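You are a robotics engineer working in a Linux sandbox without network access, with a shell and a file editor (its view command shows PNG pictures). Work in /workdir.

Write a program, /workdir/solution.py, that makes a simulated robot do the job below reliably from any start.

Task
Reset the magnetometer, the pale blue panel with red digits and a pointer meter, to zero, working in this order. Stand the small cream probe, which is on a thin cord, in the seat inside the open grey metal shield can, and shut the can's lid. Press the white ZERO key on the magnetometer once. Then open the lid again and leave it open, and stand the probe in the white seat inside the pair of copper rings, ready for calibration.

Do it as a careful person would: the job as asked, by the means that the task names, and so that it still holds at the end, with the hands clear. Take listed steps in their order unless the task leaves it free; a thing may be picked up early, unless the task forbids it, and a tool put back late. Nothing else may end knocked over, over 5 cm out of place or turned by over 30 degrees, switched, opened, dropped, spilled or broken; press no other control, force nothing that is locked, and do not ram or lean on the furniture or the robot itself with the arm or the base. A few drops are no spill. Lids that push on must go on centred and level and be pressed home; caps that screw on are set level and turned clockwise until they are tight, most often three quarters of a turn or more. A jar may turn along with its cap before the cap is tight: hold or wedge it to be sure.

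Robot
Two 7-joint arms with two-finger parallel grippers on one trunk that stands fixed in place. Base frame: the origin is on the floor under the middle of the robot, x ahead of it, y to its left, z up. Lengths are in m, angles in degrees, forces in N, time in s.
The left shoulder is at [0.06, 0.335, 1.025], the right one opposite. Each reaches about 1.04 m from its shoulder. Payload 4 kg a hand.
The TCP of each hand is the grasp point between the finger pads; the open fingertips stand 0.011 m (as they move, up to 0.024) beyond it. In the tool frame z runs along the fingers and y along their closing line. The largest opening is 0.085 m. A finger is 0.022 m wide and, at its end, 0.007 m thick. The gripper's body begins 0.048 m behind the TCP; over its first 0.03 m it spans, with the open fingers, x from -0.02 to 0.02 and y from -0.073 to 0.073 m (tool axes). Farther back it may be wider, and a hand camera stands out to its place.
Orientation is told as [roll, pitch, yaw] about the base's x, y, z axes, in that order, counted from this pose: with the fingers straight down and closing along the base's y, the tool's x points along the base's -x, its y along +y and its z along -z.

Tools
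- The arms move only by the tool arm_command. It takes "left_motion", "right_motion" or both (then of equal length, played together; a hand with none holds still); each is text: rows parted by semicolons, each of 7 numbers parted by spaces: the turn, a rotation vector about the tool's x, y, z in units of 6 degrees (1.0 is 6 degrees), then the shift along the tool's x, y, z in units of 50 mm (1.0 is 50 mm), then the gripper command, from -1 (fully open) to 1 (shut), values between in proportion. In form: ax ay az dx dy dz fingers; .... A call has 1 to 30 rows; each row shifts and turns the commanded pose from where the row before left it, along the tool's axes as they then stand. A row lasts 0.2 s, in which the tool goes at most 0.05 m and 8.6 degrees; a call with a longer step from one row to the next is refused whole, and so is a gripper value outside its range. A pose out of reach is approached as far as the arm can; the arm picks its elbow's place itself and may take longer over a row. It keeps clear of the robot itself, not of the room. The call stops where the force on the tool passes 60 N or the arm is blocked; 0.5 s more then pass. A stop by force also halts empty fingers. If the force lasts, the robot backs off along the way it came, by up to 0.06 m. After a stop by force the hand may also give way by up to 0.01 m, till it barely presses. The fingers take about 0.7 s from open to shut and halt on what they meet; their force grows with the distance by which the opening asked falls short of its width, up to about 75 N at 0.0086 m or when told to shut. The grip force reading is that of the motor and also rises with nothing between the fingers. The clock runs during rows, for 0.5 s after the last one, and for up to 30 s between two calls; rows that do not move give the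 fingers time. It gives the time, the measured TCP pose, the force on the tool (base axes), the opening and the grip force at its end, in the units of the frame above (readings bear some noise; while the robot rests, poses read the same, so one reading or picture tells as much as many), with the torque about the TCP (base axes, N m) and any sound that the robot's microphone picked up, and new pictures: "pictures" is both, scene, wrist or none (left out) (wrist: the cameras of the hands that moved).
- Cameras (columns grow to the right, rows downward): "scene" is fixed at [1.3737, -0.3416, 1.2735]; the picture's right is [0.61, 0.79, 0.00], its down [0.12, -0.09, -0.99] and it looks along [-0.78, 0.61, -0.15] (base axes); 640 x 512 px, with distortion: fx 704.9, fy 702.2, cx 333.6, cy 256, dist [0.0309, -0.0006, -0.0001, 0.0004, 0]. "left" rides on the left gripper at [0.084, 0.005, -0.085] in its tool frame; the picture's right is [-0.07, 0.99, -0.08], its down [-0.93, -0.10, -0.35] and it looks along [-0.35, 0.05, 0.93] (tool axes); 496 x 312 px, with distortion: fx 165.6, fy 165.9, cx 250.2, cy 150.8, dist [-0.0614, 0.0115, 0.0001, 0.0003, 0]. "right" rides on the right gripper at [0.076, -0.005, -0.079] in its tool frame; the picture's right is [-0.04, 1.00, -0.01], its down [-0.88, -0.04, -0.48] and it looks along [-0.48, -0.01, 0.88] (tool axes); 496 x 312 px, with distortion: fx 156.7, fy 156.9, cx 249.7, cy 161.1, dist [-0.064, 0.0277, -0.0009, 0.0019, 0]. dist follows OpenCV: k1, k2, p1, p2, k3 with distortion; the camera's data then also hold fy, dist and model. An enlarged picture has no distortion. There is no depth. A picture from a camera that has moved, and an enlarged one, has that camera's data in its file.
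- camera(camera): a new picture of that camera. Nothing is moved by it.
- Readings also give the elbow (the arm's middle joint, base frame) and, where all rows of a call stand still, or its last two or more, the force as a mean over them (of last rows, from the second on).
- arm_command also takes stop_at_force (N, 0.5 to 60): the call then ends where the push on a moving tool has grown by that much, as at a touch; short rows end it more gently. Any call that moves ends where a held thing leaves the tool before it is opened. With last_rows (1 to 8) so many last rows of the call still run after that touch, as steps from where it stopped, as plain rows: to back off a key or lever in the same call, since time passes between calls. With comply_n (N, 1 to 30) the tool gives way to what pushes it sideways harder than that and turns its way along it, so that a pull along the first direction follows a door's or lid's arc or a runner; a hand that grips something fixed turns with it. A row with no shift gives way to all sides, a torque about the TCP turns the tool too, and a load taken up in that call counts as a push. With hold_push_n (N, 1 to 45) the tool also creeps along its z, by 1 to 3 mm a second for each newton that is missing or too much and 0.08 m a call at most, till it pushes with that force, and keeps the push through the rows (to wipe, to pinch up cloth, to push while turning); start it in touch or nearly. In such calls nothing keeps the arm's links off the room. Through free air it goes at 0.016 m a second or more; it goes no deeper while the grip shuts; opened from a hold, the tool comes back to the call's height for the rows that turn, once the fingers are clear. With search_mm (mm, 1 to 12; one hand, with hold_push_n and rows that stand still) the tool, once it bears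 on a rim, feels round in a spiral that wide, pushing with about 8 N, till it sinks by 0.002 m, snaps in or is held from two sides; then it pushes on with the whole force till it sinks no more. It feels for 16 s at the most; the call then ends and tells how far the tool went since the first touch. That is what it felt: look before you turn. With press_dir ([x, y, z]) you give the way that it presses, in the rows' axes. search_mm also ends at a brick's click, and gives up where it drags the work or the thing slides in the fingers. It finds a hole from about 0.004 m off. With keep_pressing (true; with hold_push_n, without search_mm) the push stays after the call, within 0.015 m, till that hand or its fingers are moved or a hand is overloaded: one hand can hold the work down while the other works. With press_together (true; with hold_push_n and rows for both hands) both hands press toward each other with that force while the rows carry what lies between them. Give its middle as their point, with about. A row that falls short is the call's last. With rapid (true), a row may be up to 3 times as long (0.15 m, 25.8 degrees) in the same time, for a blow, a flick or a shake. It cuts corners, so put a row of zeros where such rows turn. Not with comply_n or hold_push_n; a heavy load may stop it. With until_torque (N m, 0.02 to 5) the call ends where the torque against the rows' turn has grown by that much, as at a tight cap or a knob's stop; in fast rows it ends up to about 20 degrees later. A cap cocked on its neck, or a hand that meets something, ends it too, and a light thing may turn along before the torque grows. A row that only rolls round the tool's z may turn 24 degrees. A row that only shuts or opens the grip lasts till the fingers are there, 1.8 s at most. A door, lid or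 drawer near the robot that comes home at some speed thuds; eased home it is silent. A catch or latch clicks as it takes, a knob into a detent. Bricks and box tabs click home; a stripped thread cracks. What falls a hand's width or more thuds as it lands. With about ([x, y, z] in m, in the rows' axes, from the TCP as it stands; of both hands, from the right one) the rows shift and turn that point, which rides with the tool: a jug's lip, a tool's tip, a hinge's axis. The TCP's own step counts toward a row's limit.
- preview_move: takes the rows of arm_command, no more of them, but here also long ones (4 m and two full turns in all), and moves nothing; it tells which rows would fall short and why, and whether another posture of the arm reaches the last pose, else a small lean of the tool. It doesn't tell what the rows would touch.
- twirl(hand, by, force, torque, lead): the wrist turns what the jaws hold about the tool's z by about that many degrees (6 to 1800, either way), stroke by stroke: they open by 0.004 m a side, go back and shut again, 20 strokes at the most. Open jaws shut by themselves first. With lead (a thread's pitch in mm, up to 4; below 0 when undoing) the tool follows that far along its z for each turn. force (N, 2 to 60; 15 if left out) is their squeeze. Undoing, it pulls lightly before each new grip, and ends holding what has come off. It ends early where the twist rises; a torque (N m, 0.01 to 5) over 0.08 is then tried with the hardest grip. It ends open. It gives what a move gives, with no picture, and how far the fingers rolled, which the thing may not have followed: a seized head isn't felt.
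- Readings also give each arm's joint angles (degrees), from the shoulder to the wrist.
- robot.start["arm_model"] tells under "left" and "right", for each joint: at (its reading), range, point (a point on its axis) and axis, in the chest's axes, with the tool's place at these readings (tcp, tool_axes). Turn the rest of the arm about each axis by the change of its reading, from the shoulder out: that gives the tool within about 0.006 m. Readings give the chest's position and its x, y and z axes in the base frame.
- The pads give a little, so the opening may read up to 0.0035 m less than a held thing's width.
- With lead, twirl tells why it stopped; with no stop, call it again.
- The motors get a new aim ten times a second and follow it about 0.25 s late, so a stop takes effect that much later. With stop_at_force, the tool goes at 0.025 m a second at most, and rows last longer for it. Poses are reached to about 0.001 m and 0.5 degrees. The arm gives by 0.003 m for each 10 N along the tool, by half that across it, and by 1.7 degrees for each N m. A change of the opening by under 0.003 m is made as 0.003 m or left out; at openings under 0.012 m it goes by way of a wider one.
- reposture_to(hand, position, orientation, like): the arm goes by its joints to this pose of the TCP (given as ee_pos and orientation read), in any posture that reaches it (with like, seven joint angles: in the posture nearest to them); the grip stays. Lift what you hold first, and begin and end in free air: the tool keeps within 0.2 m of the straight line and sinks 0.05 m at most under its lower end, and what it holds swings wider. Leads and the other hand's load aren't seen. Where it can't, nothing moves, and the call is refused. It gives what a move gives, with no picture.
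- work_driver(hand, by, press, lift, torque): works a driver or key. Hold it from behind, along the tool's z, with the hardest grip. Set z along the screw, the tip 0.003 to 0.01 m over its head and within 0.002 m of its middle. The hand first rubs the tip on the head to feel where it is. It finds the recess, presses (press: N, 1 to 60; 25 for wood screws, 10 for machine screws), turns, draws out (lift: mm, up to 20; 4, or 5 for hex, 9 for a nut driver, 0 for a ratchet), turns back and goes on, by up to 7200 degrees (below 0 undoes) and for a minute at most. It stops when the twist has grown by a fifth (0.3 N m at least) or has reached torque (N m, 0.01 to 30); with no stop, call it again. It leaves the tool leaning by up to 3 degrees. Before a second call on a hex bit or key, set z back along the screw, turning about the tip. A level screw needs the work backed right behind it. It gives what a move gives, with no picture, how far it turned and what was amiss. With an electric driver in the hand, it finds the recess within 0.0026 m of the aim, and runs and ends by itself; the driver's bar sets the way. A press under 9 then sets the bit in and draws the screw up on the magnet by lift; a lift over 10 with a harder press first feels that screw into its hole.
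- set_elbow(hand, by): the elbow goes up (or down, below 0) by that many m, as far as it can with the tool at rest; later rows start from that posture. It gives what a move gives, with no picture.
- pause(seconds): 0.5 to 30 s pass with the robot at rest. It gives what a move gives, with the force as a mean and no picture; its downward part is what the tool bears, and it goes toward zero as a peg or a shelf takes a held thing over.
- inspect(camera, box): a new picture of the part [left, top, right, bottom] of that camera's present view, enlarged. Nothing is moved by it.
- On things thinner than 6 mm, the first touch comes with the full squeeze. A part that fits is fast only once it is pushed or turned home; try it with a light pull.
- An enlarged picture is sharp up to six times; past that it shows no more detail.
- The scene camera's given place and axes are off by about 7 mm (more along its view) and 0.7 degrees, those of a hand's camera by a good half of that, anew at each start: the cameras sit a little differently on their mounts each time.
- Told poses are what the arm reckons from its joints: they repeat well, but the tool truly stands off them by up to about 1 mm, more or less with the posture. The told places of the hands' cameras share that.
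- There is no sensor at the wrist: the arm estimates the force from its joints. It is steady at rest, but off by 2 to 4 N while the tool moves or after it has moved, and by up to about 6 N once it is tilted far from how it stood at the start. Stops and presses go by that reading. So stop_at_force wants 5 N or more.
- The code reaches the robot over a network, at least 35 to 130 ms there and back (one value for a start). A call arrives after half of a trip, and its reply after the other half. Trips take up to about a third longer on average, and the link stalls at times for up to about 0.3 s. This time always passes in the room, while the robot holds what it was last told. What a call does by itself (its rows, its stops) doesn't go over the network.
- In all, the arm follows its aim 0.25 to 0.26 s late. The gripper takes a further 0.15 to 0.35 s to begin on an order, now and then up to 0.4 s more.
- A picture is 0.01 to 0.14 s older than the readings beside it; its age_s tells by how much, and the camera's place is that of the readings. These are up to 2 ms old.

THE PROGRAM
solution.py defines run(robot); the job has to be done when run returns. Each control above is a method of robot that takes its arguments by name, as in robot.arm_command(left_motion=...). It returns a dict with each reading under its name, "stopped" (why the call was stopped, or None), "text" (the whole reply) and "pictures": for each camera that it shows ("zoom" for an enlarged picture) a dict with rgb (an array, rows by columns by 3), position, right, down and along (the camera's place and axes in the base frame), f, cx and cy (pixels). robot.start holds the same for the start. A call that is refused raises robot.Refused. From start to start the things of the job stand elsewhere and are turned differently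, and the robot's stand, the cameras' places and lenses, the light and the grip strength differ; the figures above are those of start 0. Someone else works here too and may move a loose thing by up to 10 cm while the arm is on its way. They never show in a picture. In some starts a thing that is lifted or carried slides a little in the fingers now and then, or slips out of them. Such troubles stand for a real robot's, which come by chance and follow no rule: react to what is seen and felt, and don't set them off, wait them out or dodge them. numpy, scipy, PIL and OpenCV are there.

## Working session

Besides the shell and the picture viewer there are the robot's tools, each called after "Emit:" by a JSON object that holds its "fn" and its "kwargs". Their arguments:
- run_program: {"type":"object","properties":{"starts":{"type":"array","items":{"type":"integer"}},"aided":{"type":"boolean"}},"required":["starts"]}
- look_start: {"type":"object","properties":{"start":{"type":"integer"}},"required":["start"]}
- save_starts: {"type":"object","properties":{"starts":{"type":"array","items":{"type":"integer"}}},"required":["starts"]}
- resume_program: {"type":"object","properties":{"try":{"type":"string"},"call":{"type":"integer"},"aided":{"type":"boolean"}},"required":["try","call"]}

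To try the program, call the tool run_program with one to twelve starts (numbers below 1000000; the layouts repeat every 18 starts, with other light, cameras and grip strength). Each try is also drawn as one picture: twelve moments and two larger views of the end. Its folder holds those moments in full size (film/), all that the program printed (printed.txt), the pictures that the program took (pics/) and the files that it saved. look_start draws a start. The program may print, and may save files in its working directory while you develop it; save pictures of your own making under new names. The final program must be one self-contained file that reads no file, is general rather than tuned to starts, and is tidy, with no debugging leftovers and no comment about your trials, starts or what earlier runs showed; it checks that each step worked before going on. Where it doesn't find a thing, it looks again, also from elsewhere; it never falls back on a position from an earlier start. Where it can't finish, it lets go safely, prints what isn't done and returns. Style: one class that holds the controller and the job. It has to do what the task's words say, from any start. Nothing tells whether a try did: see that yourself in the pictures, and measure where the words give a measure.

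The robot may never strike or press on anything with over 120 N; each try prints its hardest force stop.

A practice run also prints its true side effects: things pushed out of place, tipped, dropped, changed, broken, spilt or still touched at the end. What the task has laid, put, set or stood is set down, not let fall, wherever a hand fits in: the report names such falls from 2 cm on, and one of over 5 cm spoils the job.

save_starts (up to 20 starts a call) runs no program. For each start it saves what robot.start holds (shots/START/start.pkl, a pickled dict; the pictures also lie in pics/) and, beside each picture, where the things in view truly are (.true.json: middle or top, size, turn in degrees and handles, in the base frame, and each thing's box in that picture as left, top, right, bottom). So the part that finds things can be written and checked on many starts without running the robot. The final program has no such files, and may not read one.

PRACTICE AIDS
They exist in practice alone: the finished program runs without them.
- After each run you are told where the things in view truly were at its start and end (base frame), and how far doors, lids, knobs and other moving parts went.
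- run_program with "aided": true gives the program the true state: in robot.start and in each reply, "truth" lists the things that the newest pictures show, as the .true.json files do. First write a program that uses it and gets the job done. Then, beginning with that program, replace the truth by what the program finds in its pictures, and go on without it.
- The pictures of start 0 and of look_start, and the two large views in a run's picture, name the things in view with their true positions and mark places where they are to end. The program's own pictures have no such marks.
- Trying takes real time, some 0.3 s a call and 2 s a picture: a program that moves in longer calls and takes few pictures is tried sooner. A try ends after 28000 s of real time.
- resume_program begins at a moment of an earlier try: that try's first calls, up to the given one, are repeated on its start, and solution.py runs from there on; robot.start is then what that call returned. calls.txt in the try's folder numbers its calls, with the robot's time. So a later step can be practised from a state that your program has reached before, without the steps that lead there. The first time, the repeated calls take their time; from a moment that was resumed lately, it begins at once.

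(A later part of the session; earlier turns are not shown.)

View /workdir/dev/m.png

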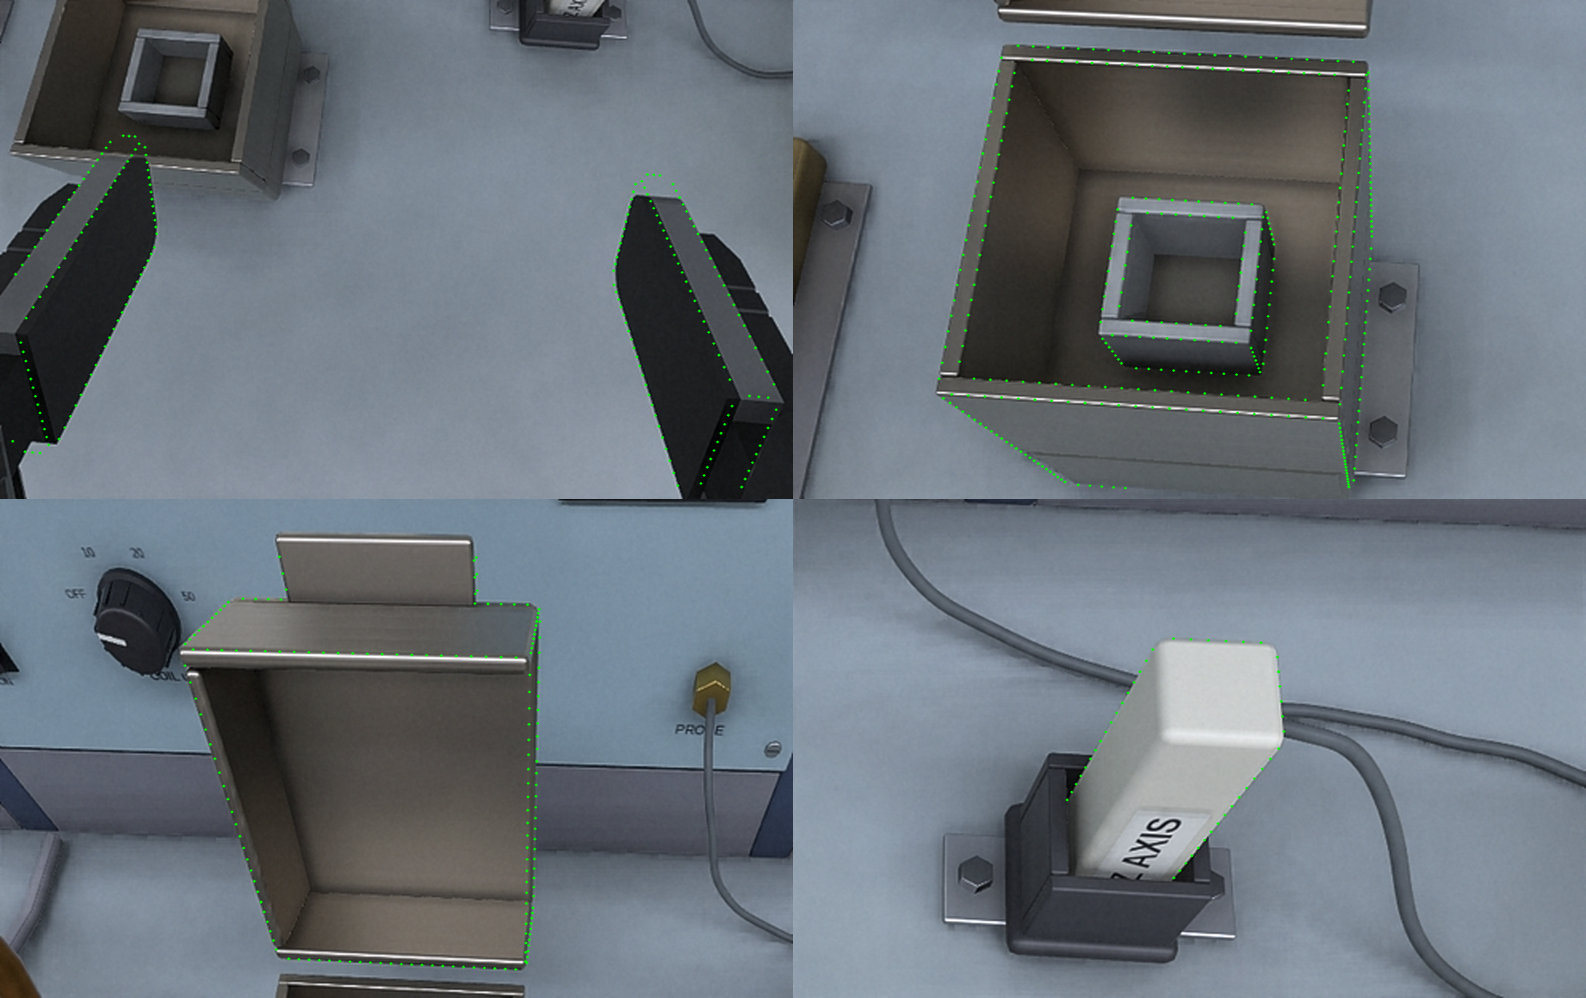

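```bash
cd /workdir && ls . src dev runs && cat src/a_geom.py && cat src/c_see.py
```

```text
.:
dev
pics
runs
shots
solution.py
src
start0

dev:
aid1.py
aid2.py
aid3.py
aid4.py
aid5.py
ba.py
cams.pkl
dims.py
hands0.png
hands1.png
lib0.py
m.png
m2.png
mont.py
quiet.py
scenes0.png
scenes1.png
summ.py
util.py

runs:
002_start1
003_start1
004_start17
004_start4
004_start9
005_start17
006_start0
006_start17
006_start2
006_start3
006_start5
006_start6
006_start7
006_start8
007_start17
007_start35
007_start8
007_start9
009_start11
009_start12
009_start17
009_start4
009_start5
009_start9

src:
a_geom.py
c_see.py
"""Zero a magnetometer: probe into the shield can, lid shut, ZERO key, lid open, probe into the rings.

Poses are 4 x 4 matrices in the base frame. Each thing has a frame of its own, with x along the
bench, y toward the panels and z up, and is found by fitting its shape to the pictures.
"""
import itertools
from collections import namedtuple

import cv2
import numpy as np
from scipy import ndimage
from scipy.spatial.transform import Rotation

View = namedtuple("View", "image pose focal centre dist blockers")
Shape = namedtuple("Shape", "blocks edges bevel")
Fit = namedtuple("Fit", "pose support")

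UP = np.array([0.0, 0.0, 1.0])


# ---------------------------------------------------------------- poses

def frame(position, rotation):
    pose = np.eye(4)
    pose[:3, :3], pose[:3, 3] = rotation, position
    return pose


def shift(x, y, z):
    return frame((x, y, z), np.eye(3))


def turn(axis, degrees):
    return frame((0, 0, 0), Rotation.from_euler(axis, degrees, degrees=True).as_matrix())


def inverse(pose):
    return frame(-pose[:3, 3] @ pose[:3, :3], pose[:3, :3].T)


def place(pose, points):
    return np.asarray(points, float) @ pose[:3, :3].T + pose[:3, 3]


def nudge(pose, step):
    """Shift along and turn about the pose's own axes (m, rad)."""
    return pose @ frame(step[:3], Rotation.from_rotvec(step[3:]).as_matrix())


def step_between(start, end):
    change = inverse(start) @ end
    return np.r_[change[:3, 3], Rotation.from_matrix(change[:3, :3]).as_rotvec()]


def line(start, end, stride, sweep=8.0):
    """Evenly spaced poses after start, up to end, at most stride (m) and sweep (degrees) apart."""
    step = step_between(start, end)
    count = int(max(np.linalg.norm(step[:3]) / stride, np.degrees(np.linalg.norm(step[3:])) / sweep)) + 1
    return [nudge(start, step * (index + 1) / count) for index in range(count)]


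def unit(vectors):
    return vectors / (np.linalg.norm(vectors, axis=-1, keepdims=True) + 1e-12)


def span(low, high, spacing):
    return np.linspace(low, high, int(round((high - low) / spacing)) + 1)


def grid(*axes):
    return np.stack(np.meshgrid(*axes, indexing="ij"), axis=-1).astype(float)


# ---------------------------------------------------------------- shapes

def slab(half_x, half_y, bottom, top):
    return (-half_x, -half_y, bottom), (half_x, half_y, top)


def walls(outer, inner, bottom, top):
    return [((-outer, -outer, bottom), (-inner, outer, top)), ((-outer, -outer, bottom), (outer, -inner, top)),
            ((-outer, inner, bottom), (outer, outer, top)), ((inner, -outer, bottom), (outer, outer, top))]


def outline(block, spacing, inset=0.004):
    """Points along a block's edges, each with the outward normals of the two faces that meet there."""
    corners, rows = np.array(block), []
    for along, first, second in ((0, 1, 2), (1, 2, 0), (2, 0, 1)):
        low, high = corners[0, along] + inset, corners[1, along] - inset
        for at, i, j in itertools.product(span(low, high, spacing) if high >= low else (), (0, 1), (0, 1)):
            row = np.zeros((3, 3))
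            row[0, [along, first, second]] = at, corners[i, first], corners[j, second]
            row[1, first], row[2, second] = 2 * i - 1, 2 * j - 1
            rows.append(row)
    return np.array(rows)


def mouth(half, height, spacing):
    """The same for the inner edge of a square opening that faces up."""
    edges = outline(slab(half, half, height, height), spacing)
    edges = edges[edges[:, 1:, 2].sum(axis=1) > 0]
    edges[:, 1:, :2] *= -1
    return edges


def fingertip(width):
    """How far the fingertips stand beyond the TCP at an opening."""
    return np.sqrt(0.0572 ** 2 - (width / 2 - 0.006) ** 2) - 0.0334


def solids(blocks, pose):
    """Blocks at a pose, as rows of: three axes, the middle and the half sizes."""
    blocks = np.array(blocks)
    rows = np.empty((len(blocks), 5, 3))
    rows[:, :3] = pose[:3, :3].T
    rows[:, 3] = place(pose, blocks.mean(axis=1))
    rows[:, 4] = np.abs(blocks[:, 1] - blocks[:, 0]) / 2
    return rows


def within(bodies, points):
    """Each point in each body's own axes."""
    axes = bodies[:, :3]
    return (points @ axes.reshape(-1, 3).T).reshape(len(points), -1, 3) - np.einsum("bij,bj->bi", axes, bodies[:, 3])


def clearance(bodies, points):
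    """Least distance from the points to the bodies, below zero inside one."""
    beyond = np.abs(within(bodies, points)) - bodies[:, 4]
    return (np.linalg.norm(np.maximum(beyond, 0), axis=2) + np.minimum(beyond.max(axis=2), 0)).min()


def in_sight(bodies, eye, points):
    """Which points have no body between them and the eye."""
    start = within(bodies, points)
    way = within(bodies, eye[None]) - start + 1e-12
    half = bodies[:, 4] - 0.0012
    first, second = (-half - start) / way, (half - start) / way
    enter, leave = np.minimum(first, second).max(axis=2), np.maximum(first, second).min(axis=2)
    return ~((enter < leave) & (leave > 0) & (leave < 1)).any(axis=1)


# ---------------------------------------------------------------- pictures

def make_view(picture, correction, blockers):
    axes = Rotation.from_matrix(np.column_stack([picture["right"], picture["down"], picture["along"]]))
    return View(np.asarray(picture["rgb"], np.float32), frame(picture["position"], axes.as_matrix()) @ correction,
                np.array([picture["f"], picture.get("fy", picture["f"])]),
                np.array([picture["cx"], picture["cy"]]) - 0.5, picture.get("dist", (0, 0))[:2], blockers)


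def project(view, points):
    """Pixels of points; those far out of the camera's field land far off the picture."""
    local = place(inverse(view.pose), points)
    flat = local[..., :2] / np.maximum(local[..., 2:], 1e-3)
    radius = np.minimum((flat ** 2).sum(axis=-1, keepdims=True), 4.0)
    pixels = flat * (1 + view.dist[0] * radius + view.dist[1] * radius ** 2) * view.focal + view.centre
    return np.where(radius < 4.0, pixels, -1000.0)


def on_picture(view, pixels, margin=0):
    return ((pixels >= margin) & (pixels <= np.array(view.image.shape[1::-1]) - 1 - margin)).all(axis=-1)


def pixels_per_metre(view, point):
    return view.focal[0] / max(place(inverse(view.pose), point)[2], 0.05)


def sample(image, pixels):
    """Image values at pixels, zero off the picture."""
    flat = pixels.reshape(-1, 2).astype(np.float32)
    padded = np.pad(flat, ((0, -len(flat) % 1024), (0, 0))).reshape(-1, 1024, 2)
    values = cv2.remap(image, padded, None, cv2.INTER_LINEAR)
    return values.reshape(-1, *image.shape[2:])[:len(flat)].reshape(*pixels.shape[:-1], *image.shape[2:])


def blur(image, sigma):
    return cv2.GaussianBlur(image.astype(np.float32), (0, 0), sigma)


def slopes(view, sigma):
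    """Gradients of the three log colours, to the right and downward: rows x columns x 3, twice."""
    smooth = blur(np.log(view.image + 25), sigma)
    return [cv2.Sobel(smooth, cv2.CV_32F, *order, scale=sigma / 3.2) for order in ((1, 0), (0, 1))]


def seen_edges(view, shape, pose):
    """The shape's edge points that a view shows, and the directions across them in the picture."""
    eye = view.pose[:3, 3]
    first, second = shape.edges[:, 1] @ pose[:3, :3].T, shape.edges[:, 2] @ pose[:3, :3].T
    corner, along = place(pose, shape.edges[:, 0]), np.cross(first, second)
    faces = np.stack([((eye - corner) * normal).sum(axis=1) > 0 for normal in (first, second)])
    grazing = unit(np.cross(along, eye - corner))
    grazing *= np.sign((grazing * (first + second)).sum(axis=1, keepdims=True))
    outward = np.where(faces.all(axis=0)[:, None], unit(first + second), grazing)
    points = corner + shape.bevel * (outward - first - second)
    pixels = project(view, points)
    shown = faces.any(axis=0) & on_picture(view, pixels, 6)
    if shape.bevel > 0.002:
        shown &= ~faces.all(axis=0)
    shown &= in_sight(np.concatenate([solids(shape.blocks, pose), view.blockers]), eye, corner)
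    across = unit(project(view, points + 0.001 * along) - pixels)[:, ::-1] * (1, -1)
    return points[shown], across[shown]


def edge_score(view, shape, pose, offsets, slack):
    """How well the picture's edges agree with the shape, for each offset of its pose (0 to 1)."""
    points, across = seen_edges(view, shape, pose)
    score = np.zeros(offsets.shape[:-1])
    size = max(0.7, slack * pixels_per_metre(view, pose[:3, 3]))
    right, down = slopes(view, max(0.8, size / 2))
    strength = np.sqrt((right ** 2 + down ** 2).sum(axis=2)) + 1e-6
    sectors = np.round(np.arctan2(across[:, 1], across[:, 0]) / np.pi * 12).astype(int) % 12
    for sector in np.unique(sectors):
        angle = sector * np.pi / 12
        aligned = np.linalg.norm(right * np.cos(angle) + down * np.sin(angle), axis=2) / strength
        evidence = blur(aligned ** 12 * strength ** 2 / (strength ** 2 + 0.12 ** 2), size / 2)
        score += sample(evidence, project(view, offsets[..., None, :] + points[sectors == sector])).sum(axis=-1)
    return score / max(len(points), len(shape.edges) / 4)


def match_edges(view, gradients, shape, pose, reach):
    """Pair edge points with the picture's edges: the gaps (m), their slopes by the pose, their strengths."""
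    points, across = seen_edges(view, shape, pose)
    if not len(points):
        return np.zeros(0), np.zeros((0, 6)), np.zeros(0)
    pixels = project(view, points)
    rates = np.stack([((project(view, points + 1e-4 * axis) - pixels) * across).sum(axis=1) * 1e4
                      for axis in pose[:3, :3].T], axis=1)
    scale = np.linalg.norm(rates, axis=1, keepdims=True)
    gaps = np.linspace(-reach, reach, 61)
    tried = pixels[:, None] + (scale * gaps)[..., None] * across[:, None]
    right, down = (sample(gradient, tried) for gradient in gradients)
    contrast = np.linalg.norm(right * across[:, None, :1] + down * across[:, None, 1:], axis=2)
    askew = np.linalg.norm(right * across[:, None, 1:] - down * across[:, None, :1], axis=2)
    crest = (contrast >= ndimage.maximum_filter1d(contrast, 5, axis=1)) & (askew < 0.5 * contrast)
    crest[:, [0, -1]] = False
    strength = crest * contrast ** 2 / (contrast ** 2 + 0.08 ** 2)
    best = (strength * np.sqrt(contrast) * np.exp(-(gaps / reach) ** 2)).argmax(axis=1)
    normals = rates / scale
    return (gaps[best], np.hstack([normals, np.cross(place(inverse(pose), points), normals)]),
            strength[np.arange(len(best)), best])


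def refine(views, shape, guess, doubt, reaches=(0.004, 0.004, 0.003, 0.002, 0.002, 0.0015, 0.0015)):
    """Fit a pose to the edges. doubt holds how far the guess may be off along and about its axes."""
    gradients = [slopes(view, 1.2) for view in views]
    stiffness = np.diag((0.0015 / np.maximum(doubt, 1e-7)) ** 2)
    pose = guess
    for reach in reaches:
        matches = [match_edges(view, gradient, shape, pose, reach) for view, gradient in zip(views, gradients)]
        gaps, rates, strength = (np.concatenate(parts) for parts in zip(*matches))
        step = np.zeros(6)
        for _ in range(4):
            weighted = rates.T * (strength / (1 + ((gaps - rates @ step) / (0.35 * reach)) ** 2))
            step = np.linalg.solve(weighted @ rates + stiffness,
                                   weighted @ gaps - stiffness @ step_between(guess, pose))
        pose = nudge(pose, step)
    return Fit(pose, strength[np.abs(gaps - rates @ step) < 0.001].sum() / max(len(gaps), 20))


def fit_near(views, shape, guess, radius, doubt):
    """Search round a rough pose, then refine the best place."""
    pose = guess
    for half in (radius, radius / 3):
        side = span(-half, half, half / 6)
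        offsets = grid(side, side, side).reshape(-1, 3)
        sparse = shape._replace(edges=shape.edges[::1 + len(shape.edges) // 150])
        score = sum(edge_score(view, sparse, pose, offsets, half / 6) for view in views)
        pose = shift(*offsets[score.argmax()]) @ pose
    return refine(views, shape, pose, doubt)
```

```bash
cd /workdir && cat dev/lib0.py dev/quiet.py dev/aid5.py dev/util.py dev/mont.py
```

```text
import numpy as np, pickle, time
from scipy.spatial.transform import Rotation as Rot
np.set_printoptions(precision=4,suppress=True,linewidth=200)
R0=np.diag([-1.,1,-1])
def rz(d): return Rot.from_euler('z',d,degrees=True).as_matrix()
def rx(d): return Rot.from_euler('x',d,degrees=True).as_matrix()
def ry(d): return Rot.from_euler('y',d,degrees=True).as_matrix()
class X:
    def __init__(s,robot):
        s.r=robot; s.st=robot.start; s.g={'left':-1,'right':-1}; s.shots=[]; s.T={}
        s.note(robot.start)
        lid=s.T['shield can lid']; s.yaw=s.T['calibration coil seat']['yaw']
        s.B=rz(s.yaw); s.o=np.array(lid['pivot'])-s.B@[0,0.052,0.062]
    def note(s,r):
        tr=r.get('truth')
        if tr:
            for t in (tr['things'] if isinstance(tr,dict) else tr): s.T[t['name']]=t
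        if 'left_ee_pos' in r: s.st=r
        return r
    def W(s,p): return s.o+s.B@np.array(p,float)
    def L(s,p): return s.B.T@(np.array(p,float)-s.o)
    def ori(s,tilt=0,turn=0,roll=0): return s.B@rz(turn)@rx(tilt)@rz(90)@R0@rz(roll)
    def pose(s,h):
        return np.array(s.st[h+'_ee_pos']), Rot.from_euler('xyz',s.st[h+'_orientation'],degrees=True).as_matrix()@R0
    def rows(s,h,way,step=0.04,turn=7.5):
        p,R=s.pose(h); out=[]
        for q,Q in way:
            w=Rot.from_matrix(R.T@Q).as_rotvec(); d=q-p
            n=int(max(1,np.ceil(max(np.linalg.norm(d)/step,np.degrees(np.linalg.norm(w))/turn))))
            for i in range(n):
                out.append([*np.degrees(w/n)/6,*(R.T@d/n/0.05),s.g[h]]); R=R@Rot.from_rotvec(w/n).as_matrix()
            p=q
        return out
    def send(s,h,rows,**k):
        for i in range(0,len(rows),30):
            r=s.note(s.r.arm_command(**{h+'_motion':';'.join(' '.join('%.5f'%v for v in x) for x in rows[i:i+30])},**k))
            if r['stopped']: print('STOPPED',r['stopped']); break
        return r
    def go(s,h,p,R,step=0.04,**k):
        q=s.W(p); r=s.send(h,s.rows(h,[(q,R)],step),**k); a,A=s.pose(h)
        print(h,'go',np.array(p),'err mm',(s.L(a)-p)*1000,'deg %.2f'%np.degrees(Rot.from_matrix(A.T@R).magnitude()),'F',s.B.T@r[h+'_force'],'q',r[h+'_joint angles'],'t',r['clock'])
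        return r
    def grip(s,h,w):
        s.g[h]=float(np.clip(1-2*w/0.085,-1,1)); r=s.send(h,[[0]*6+[s.g[h]]]*2); print('grip',w,r[h+'_width'],r[h+'_grip_force']); return r
    def keep(s,name,cam,r,key):
        p=dict(r['pictures'][key]); p['name']=name; p['cam']=cam; p['o']=s.o; p['yaw']=s.yaw
        p['tool']={h:s.pose(h) for h in('left','right')}; p['width']={h:s.st[h+'_width'] for h in('left','right')}; p['truth']=dict(s.T)
        s.shots.append(p); pickle.dump(s.shots,open('shots.pkl','wb')); return p
    def pic(s,cam,name=''): return s.keep(name,cam,s.note(s.r.camera(camera=cam)),cam)
    def zoom(s,cam,pic,c,rad,name=''):
        d=c-pic['position']; z=d@pic['along']; x=d@pic['right']/z; y=d@pic['down']/z; r2=x*x+y*y; k=1+pic['dist'][0]*r2+pic['dist'][1]*r2*r2
        u=pic['cx']+pic['f']*x*k; v=pic['cy']+pic['f']*y*k; a=pic['f']*rad/z; H,Wd=pic['rgb'].shape[:2]
        box=[int(max(0,u-a)),int(max(0,v-a)),int(min(Wd,u+a)),int(min(H,v+a))]
        try: r=s.note(s.r.inspect(camera=cam,box=box))
        except s.r.Refused as e: print('refused',e); return
        p=s.keep(name,cam,r,'zoom'); print(name,box,p['rgb'].shape,p['f'],p['cx'],p['cy']); return p
import builtins
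def print(*a,**k):
    with open('log.txt','a') as f: builtins.print(*a,file=f,**k)
def tip(w): return 0.024-0.0572+np.sqrt(0.0572**2-(w/2-0.006)**2)
def run(robot):
    x=X(robot)
    SH={'left':np.array([.06,.335,1.025]),'right':np.array([.06,-.335,1.025])}
    O=lambda t,turn=0:x.ori(t,turn,180)
    def tcp(p,R,a): return np.array(p)-x.B.T@R[:,2]*a
    def reach(h,p,R): return np.linalg.norm(x.W(p)-R[:,2]*0.309-SH[h])
    cur=[None]
    def use(poses):
        c={h:max(reach(h,p,R) for p,R in poses) for h in SH}; print(c)
        h=cur[0] if cur[0] and c[cur[0]]<0.71 else min(c,key=c.get)
        if h!=cur[0]:
            if cur[0]:
                k=cur[0]; x.go(k,x.L(SH[k]+[.36,0,.17]),rz(180)@R0)
            p,R=x.pose(h); q7=x.st[h+'_joint angles'][6]
            if abs(q7)>100 and h not in done:
                sg=-np.sign(q7)*(1 if h=='left' else -1)
                x.go(h,x.L(p),R@rz(120*sg))
            cur[0]=h
            if h not in done:
                done.add(h); x.g[h]=-1; x.go(h,[.12,-.08,.22],O(50)); p,R=x.pose(h); q=x.pic(h,'calW'); x.zoom(h,q,p+R[:,2]*0.0,.04,'cal')
        return h
    done=set()
    def hz(n,*targets):
        q=x.pic(cur[0],n+'W')
        for m,c,r in targets: x.zoom(cur[0],q,x.W(c),r,n+'_'+m)
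    sp=robot.start['pictures']['scene']
    def sz(n,c,r): x.zoom('scene',sp,x.W(c),r,n)
    def view(c,dist,side,lean,tilt):
        R=O(tilt); cam=np.array(c)+[side,-dist*np.sin(np.radians(lean)),dist*np.cos(np.radians(lean))]
        x.go(cur[0],cam-x.B.T@R@[.08,0,-.082],R)
    def carry(a,b,tilt,top,n):
        R=O(tilt); A=tcp(np.add(a,[0,0,.078]),R,.0275); Bp=tcp(np.add(b,[0,0,.078]),R,.0275); top+=A[2]-a[2]
        h=use([(A,R),(Bp,R),([A[0],A[1],top],R),([Bp[0],Bp[1],top],R)]); x.g[h]=-1
        c=np.add(b,[0,0,.03])
        for i,(sd,ln) in enumerate(((-.05,8),(.06,24))):
            view(c,.29,sd,ln,40); hz(n+'seat%d'%i,('seat',c,.07 if n=='A' else .05),*([('lid',[0,.1,.11],.08)] if n=='A' else []))
        a=x.L(x.T['fluxgate probe']['centre'])-[0,0,.045];A=tcp(np.add(a,[0,0,.078]),R,.0275); c=np.add(a,[0,0,.055]); sz(n+'probeS',c,.07)
        view(c,.3,.07,30,50); hz(n+'p0',('probe',c,.06))
        x.g[h]=1-2*.045/.085; z=x.B.T@R[:,2]
        x.go(h,A-z*.04,R); hz(n+'p1',('probe',c,.045)); x.go(h,A,R,step=.015)
        x.grip(h,0.0)
        x.go(h,[A[0],A[1],top],R); x.go(h,[Bp[0],Bp[1],top],R); x.go(h,Bp+[0,0,.04],R)
        hz(n+'held',('probe',np.add(b,[0,0,.11]),.035)); sz(n+'heldS',np.add(b,[0,0,.06]),.085)
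        d=np.array(b)-x.L(x.T['fluxgate probe']['centre']); d[2]=0; Bp=Bp+d; x.go(h,Bp+[0,0,.036],R)
        x.go(h,Bp-[0,0,.004],R,step=.005,stop_at_force=6); x.grip(h,.04)
        x.go(h,Bp-z*.04,R); c=np.add(b,[0,0,.055]); hz(n+'in',('probe',c,.045)); sz(n+'inS',c,.085); x.go(h,[Bp[0],Bp[1]-.03,.22],R)
    def lidpose(a,tilt):
        R=O(tilt); g=np.array([0,.052,.062])+rx(-a)@[0,-.101-.012,.046]
        return tcp(g,R,tip(.06)-.005),R
    def swing(a0,a1,n):
        tl=lambda a:70-22*a/115
        h=use([lidpose(a,tl(a)) for a in(a0,a1)])
        p,R=lidpose(a0,tl(a0)); x.g[h]=1-2*.075/.085
        out=lambda a:rx(-a)@[0,-.035,0]
        x.go(h,[0,p[1]-.04,.24],R); x.go(h,p+out(a0),R); x.go(h,p,R,step=.01); x.grip(h,.057); sz(n+'grip',p,.05)
        A=np.linspace(a0,a1,5)
        for b0,b1 in zip(A,A[1:]):
            way=[lidpose(a,tl(a)) for a in np.linspace(b0,b1,6)[1:]]
            r=x.send(h,x.rows(h,[(x.W(p),R) for p,R in way])); print('swing',round(b1,1),x.T['shield can lid']['now'],np.round(x.B.T@r[h+'_force'],1),np.round(1000*(x.L(x.pose(h)[0])-way[-1][0]),1),r[h+'_width'],[l for l in r['text'].split('\n') if 'heard' in l])
        p,R=way[-1]; sz(n+'end',p,.05); x.grip(h,.075); x.go(h,p+out(a1),R,step=.02); x.go(h,[0,p[1]-.04,.24],R); x.g[h]=-1
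        c=np.array([0,.052,.062])+rx(-a1)@[0,-.055,.025]; view(c,.28,.04,25,50); hz(n+'after',('lid',c,.08)); sz(n+'afterS',c,.1)
    sz('canS',[0,.04,.05],.13); sz('coilS',[-.26,-.03,.04],.13); sz('keyS',[-.045,.215,.07],.1)
    carry([.21,.08,-.042],[0,0,0],45,.075,'A')
    swing(x.T['shield can lid']['now'],0,'B')
    for i,sd in enumerate((-.06,.06)):
        view([-.045,.215,.07],.3,sd,45,60); hz('key%d'%i,('key',[-.03,.215,.085],.07))
    h=cur[0]; d=np.array([-.045,.215,.07])-x.L(SH[h]); turn=np.clip(np.degrees(np.arctan2(-d[0],d[1])),-15,15)
    R=O(55,turn); K=tcp([-.045,.215,.07],R,.024)-x.B.T@R[:,0]*.008
    h=use([(K,R)]); x.g[h]=1
    x.go(h,K+[0,-.09,.1],R); hz('d0',('disp',[-.08,.222,.15],.06)); x.go(h,K+[0,-.012,0],R,step=.02)
    r=x.go(h,K+[0,.008,0],R,step=.002,stop_at_force=7); print(r['text'][-300:])
    x.go(h,K+[0,-.02,0],R); x.go(h,K+[0,-.09,.1],R)
    for i in range(1,6): hz('d%d'%i,('disp',[-.08,.222,.15],.06)); print(x.note(robot.pause(seconds=1))['clock'])
    swing(0,108,'D')
    carry([0,0,0],[-.26,-.03,.025],38,.185,'E')
import pickle,sys,json,os,glob,time
sys.path.insert(0,'/workdir/dev')
from mont import mont
import numpy as np, cv2
np.set_printoptions(precision=2,suppress=True,linewidth=200)
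from scipy.optimize import least_squares
REF={('shield can seat','top'):(0,0,0),('shield can lid','pivot'):(0,.052,.062),('calibration coil seat','top'):(-.26,-.03,.025),('magnetometer zero key','handles'):(-.045,.215,.07),('magnetometer zero key','centre'):(-.045,.2175,.07),('magnetometer scale key','handles'):(.015,.215,.07),('radiation counter count key','handles'):(.015,.215,.281)}
def bench(T,probe=False):
    ref=dict(REF)
    if probe: ref[('fluxgate probe','centre')]=(.21,.08,.003)
    P=np.array([v for k,v in ref.items() if k[0] in T],float);Q=np.array([np.ravel(T[k[0]][k[1]]) for k in ref if k[0] in T])
    a,b=P-P.mean(0),Q-Q.mean(0); th=np.arctan2((a[:,0]*b[:,1]-a[:,1]*b[:,0]).sum(),(a[:,:2]*b[:,:2]).sum())
    M=np.eye(4);M[:2,:2]=[[np.cos(th),-np.sin(th)],[np.sin(th),np.cos(th)]];M[:3,3]=Q.mean(0)-M[:3,:3]@P.mean(0);return M
def draw(G,view,items,z=2):
    im=cv2.resize(view.image.astype(np.uint8),None,fx=z,fy=z,interpolation=cv2.INTER_CUBIC)
    for shape,pose in items:
        p,_=G['seen_edges'](view,shape,pose)
        for u in G['project'](view,p): cv2.circle(im,tuple(np.round(((u+.5)*z-.5)*8).astype(int)),9,(0,255,0),-1,cv2.LINE_AA,3)
    return im
import pickle,sys,numpy as np
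from PIL import Image
def mont(ims,cols,out,scale=1):
    ims=[Image.fromarray(i) if isinstance(i,np.ndarray) else i for i in ims]
    ims=[i.resize((int(i.width*scale),int(i.height*scale)),Image.LANCZOS) for i in ims]
    w=max(i.width for i in ims);h=max(i.height for i in ims)
    M=Image.new('RGB',(w*cols,h*((len(ims)+cols-1)//cols)))
    for k,i in enumerate(ims): M.paste(i,(w*(k%cols),h*(k//cols)))
    M.save(out)
if __name__=='__main__':
    S=pickle.load(open(sys.argv[1]+'/shots.pkl','rb')); D={s['name']:s for s in S}
    mont([D[n]['rgb'] for n in sys.argv[4:]],int(sys.argv[2]),'dev/m.png',float(sys.argv[3]))
```

```bash
cd /workdir && cat dev/dims.py; cat shots/0/pics/000_scene.true.json | head -c 5000
```

```text
from util import *
exec(open('src/a_geom.py').read()); exec(open('src/c_see.py').read())
D0=dict(a=.049,ai=.045,top=.06,tab=-.048,sa=.0215,sh=.03,l0=.002,l1=.048,tl=.018,t0=.040,t1=.044,pa=.025,bw=-.055,ku=.018,kw=.012,kd=.008,ph=.014,pb=.003,ha=.0215,fx=.011,fy=.0065,fz=0.0,fl=.0375,fw=0.)
def shapes(d,w):
    g=type('g',(),d);a=g.a;h=.052
    seat=np.concatenate([outline(slab(g.sa,g.sa,0,g.sh),.004),mouth(.0165,g.sh,.004)]);sw=walls(.0215,.0165,0,.03)
    lidb=((-a,-h-a,g.l0),(a,-h+a,g.l1));tab=((-.03,-h-a-g.tl,g.t0),(.03,-h-a,g.t1))
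    t=fingertip(w)+g.fz
    pads=[((-g.fx,w/2+g.fw,t-g.fl),(g.fx,w/2+g.fw+g.fy,t)),((-g.fx,-w/2-g.fw-g.fy,t-g.fl),(g.fx,-w/2-g.fw,t))]
    def lin(f,blocks0,blocks,*a):
        out=[]
        for b0,b in zip(blocks0,blocks):
            e=outline(b0,*a);b0=np.array(b0);b=np.array(b);e[:,0]=(e[:,0]-b0[0])/(b0[1]-b0[0])*(b[1]-b[0])+b[0];out.append(e)
        return out
    return dict(can=[slab(a,a,g.tab,g.top),slab(g.sa,g.sa,0,g.sh)],lid=[lidb,tab],coil=[slab(g.sa,g.sa,0,g.sh),slab(g.pa,g.pa,g.bw,0)],key=[((-g.ku,0,-g.kw),(g.ku,g.kd,g.kw))],probe=[slab(g.ph,g.ph,0,.09)],holder=[slab(g.ha,g.ha,0,g.sh)],pads=pads)
B0={}
def shape(n,d,w):
    g=type('g',(),d);E=[]
    for b0,b in zip(shapes(D0,w)[n],shapes(d,w)[n]):
        k=str(b0)
        if k not in B0: B0[k]=outline(b0,.0015 if n=='pads' else .004,.002 if n=='pads' else .004)
        e=B0[k].copy();b0=np.array(b0);b=np.array(b);e[:,0]=(e[:,0]-b0[0])/(b0[1]-b0[0])*(b[1]-b[0])+b[0];E.append(e)
    sw=walls(.0215,.0165,0,.03)
    if n in('can','coil','holder'): E.append(mouth(.0165,g.sh,.004))
    if n=='can': e=mouth(.045,g.top,.004);e[:,0,:2]*=g.ai/.045;E.append(e)
    bl=dict(can=[slab(.049,.049,-.048,0)]+walls(.049,.045,0,.06)+sw,coil=sw+[slab(.025,.025,-.055,0)],holder=sw+[slab(.014,.014,0,.09)],
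       lid=[np.add(b,(0,-.052,0)) for b in walls(.049,.045,.002,.048)[:3]+[slab(.049,.049,.044,.048)]]+[shapes(D0,w)['lid'][1]]).get(n,shapes(D0,w)[n])
    if n=='probe': bl=bl+sw
    return Shape(bl,np.concatenate(E),g.pb if n=='probe' else .0008)
obs=[];cams={}
for s in (4,9,17,12,5,11):
    S=pickle.load(open(f'runs/009_start{s}/shots.pkl','rb'));M=bench(S[-1]['truth'])
    for p in S:
        n=p['name'];lid=M@shift(0,.052,.062)@turn('x',-p['truth']['shield can lid']['now']);T=dict(can=M,lid=lid,coil=M@shift(-.26,-.03,.025),key=M@shift(-.045,.215,.07),probe=M@shift(.21,.08,-.042),holder=M@shift(.21,.08,-.042))
        L={'cal':['pads'],'canS':['can','lid'],'coilS':['coil'],'keyS':['key'],'Aseat0_seat':['can'],'Aseat1_seat':['can'],'Aseat0_lid':['lid'],'Aseat1_lid':['lid'],'AprobeS':['probe','holder'],'Ap0_probe':['probe','holder'],'Ap1_probe':['probe','holder','pads'],'Bafter_lid':['lid'],'BafterS':['lid'],'key0_key':['key'],'key1_key':['key'],'Eseat0_seat':['coil'],'Eseat1_seat':['coil'],'Aheld_probe':['pads']}.get(n,[])
        if s in(17,5,9) and n[0]=='E' or (n=='cal' and (s,p['cam']) not in cams and len([c for c in cams if c[0]==s])>1 and s!=11): continue
        for k in L:
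            if k=='pads': T[k]=frame(*p['tool'][p['cam']])
            obs.append((cams.setdefault((s,p['cam']),len(cams)),p,k,T[k],s))
none=solids([slab(.01,.01,-5,-4)],np.eye(4))
d=dict(D0);names=list(d);C=np.zeros((len(cams),6));N=len(names)
G=[slopes(make_view(o[1],np.eye(4),none),1.2) for o in obs]
for (s,c),i in cams.items():
    o=[o for o in obs if o[0]==i and o[2] in('can','coil')][0];v=make_view(o[1],np.eye(4),none)
    r=.03 if c=='scene' else .012
    off=grid(span(-r,r,.001),span(-r,r,.001),[0] if c=='scene' else span(-r,r,.003)).reshape(-1,3)
    sc=edge_score(v,shape(o[2],d,0),o[3],off@v.pose[:3,:3].T,.0015);b=off[sc.argmax()]
    if c=='scene': z=np.linalg.norm(o[3][:3,3]-v.pose[:3,3]);C[i,3]=b[1]/z;C[i,4]=-b[0]/z
    else: C[i,:3]=-b
for it,reach in enumerate([.004,.004,.004,.003,.003,.003,.002,.002,.002,.0015,.0015]):
    H=np.zeros((N+C.size,)*2);b=np.zeros(N+C.size)
    for (i,p,k,T,s),g in zip(obs,G):
        v=make_view(p,nudge(np.eye(4),C[i]),none);w=p['width'].get(p['cam'],0);sh=shape(k,d,w)
        gaps,rates,st=match_edges(v,g,sh,T,reach)
        if not len(gaps): continue
        pts,_=seen_edges(v,sh,T);loc=place(inverse(T),pts);idx=np.linalg.norm(loc[:,None]-sh.edges[None,:,0],axis=2).argmin(1)
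        J=np.zeros((len(gaps),N+C.size))
        for j,nm in enumerate(names):
            e=dict(d);e[nm]+=1e-5
            if nm=='pb' and k=='probe':
                q,_=seen_edges(v,shape(k,e,w),T)
                if len(q)==len(pts): J[:,j]=((q-pts)@T[:3,:3]*rates[:,:3]).sum(1)*1e5
            else: J[:,j]=((shape(k,e,w).edges[idx,0]-sh.edges[idx,0])*rates[:,:3]).sum(1)*1e5
        nc=rates[:,:3]@T[:3,:3].T@v.pose[:3,:3];J[:,N+6*i:N+6*i+6]=-np.hstack([nc,np.cross(place(inverse(v.pose),pts),nc)])
        W=J.T*(st/(1+(gaps/(.5*reach))**2));H+=W@J;b+=W@gaps
    P=np.r_[np.full(N,1e4 if it<2 else .1),np.tile((.0015/np.array([.004]*3+[.007]*3))**2,len(cams))]
    x=np.linalg.solve(H+np.diag(P),b-P*np.r_[[d[n]-D0[n] for n in names],C.ravel()])
    for j,nm in enumerate(names): d[nm]+=x[j]
    C+=x[N:].reshape(-1,6)
print({k:round(float(v)*1000,1) for k,v in d.items()})
for k,i in cams.items(): print(k,C[i,:3]*1000,np.degrees(C[i,3:]))
pickle.dump({k:C[i] for k,i in cams.items()},open('dev/cams.pkl','wb'))
mont([draw(globals(),make_view(p,nudge(np.eye(4),C[i]),none),[(shape(k,d,p['width'].get(p['cam'],0)),T)]) for i,p,k,T,s in obs if s==4 and (p['name'],k) in[('cal','pads'),('Aseat1_seat','can'),('Aseat1_lid','lid'),('Ap0_probe','probe')]],2,'dev/m.png',.8)
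{"time_s": 0.0, "things": [{"name": "fluxgate probe", "centre": [0.723, 0.449, 0.902], "size": [0.028, 0.028, 0.09], "yaw": -40.0, "tilt": 0, "foot_top_z": [0.857, 0.947], "box": [475, 366, 498, 398]}, {"name": "shield can seat", "top": [0.511, 0.522, 0.899], "size": [0.033, 0.033], "yaw": -40.0}, {"name": "shield can lid", "centre": [0.571, 0.606, 0.999], "handles": [[0.598, 0.627, 1.047]], "moves": "turns", "axis": [-0.77, 0.64, 0.0], "pivot": [0.544, 0.562, 0.961], "now": 111.7, "shut_open": [0.0, 115.0], "box": [446, 265, 504, 338]}, {"name": "magnetometer zero key", "centre": [0.615, 0.718, 0.969], "handles": [[0.614, 0.716, 0.969]], "moves": "slides", "axis": [0.64, 0.77, 0.0], "now": -0.0, "shut_open": [0.0, 0.002], "box": [533, 304, 542, 320]}, {"name": "calibration coil seat", "top": [0.292, 0.666, 0.924], "size": [0.033, 0.033], "yaw": -40.0}, {"name": "radiation counter volts dial", "centre": [0.564, 0.75, 1.19], "handles": [[0.562, 0.748, 1.19]], "moves": "turns", "axis": [0.64, 0.77, 0.0], "pivot": [0.571, 0.758, 1.19], "now": -75.0, "shut_open": [-75.0, 75.0], "box": [522, 179, 537, 197]}, {"name": "radiation counter count key", "centre": [0.661, 0.679, 1.18], "handles": [[0.66, 0.678, 1.18]], "moves": "slides", "axis": [0.64, 0.77, 0.0], "now": -0.0, "shut_open": [0.0, 0.002], "box": [547, 190, 557, 207]}, {"name": "radiation counter power switch", "centre": [0.483, 0.825, 1.18], "handles": [[0.481, 0.822, 1.17]], "moves": "turns", "axis": [0.77, -0.64, 0.0], "pivot": [0.484, 0.826, 1.18], "now": -7.0, "shut_open": [-7.0, 7.0], "box": [515, 181, 522, 197]}]}
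```

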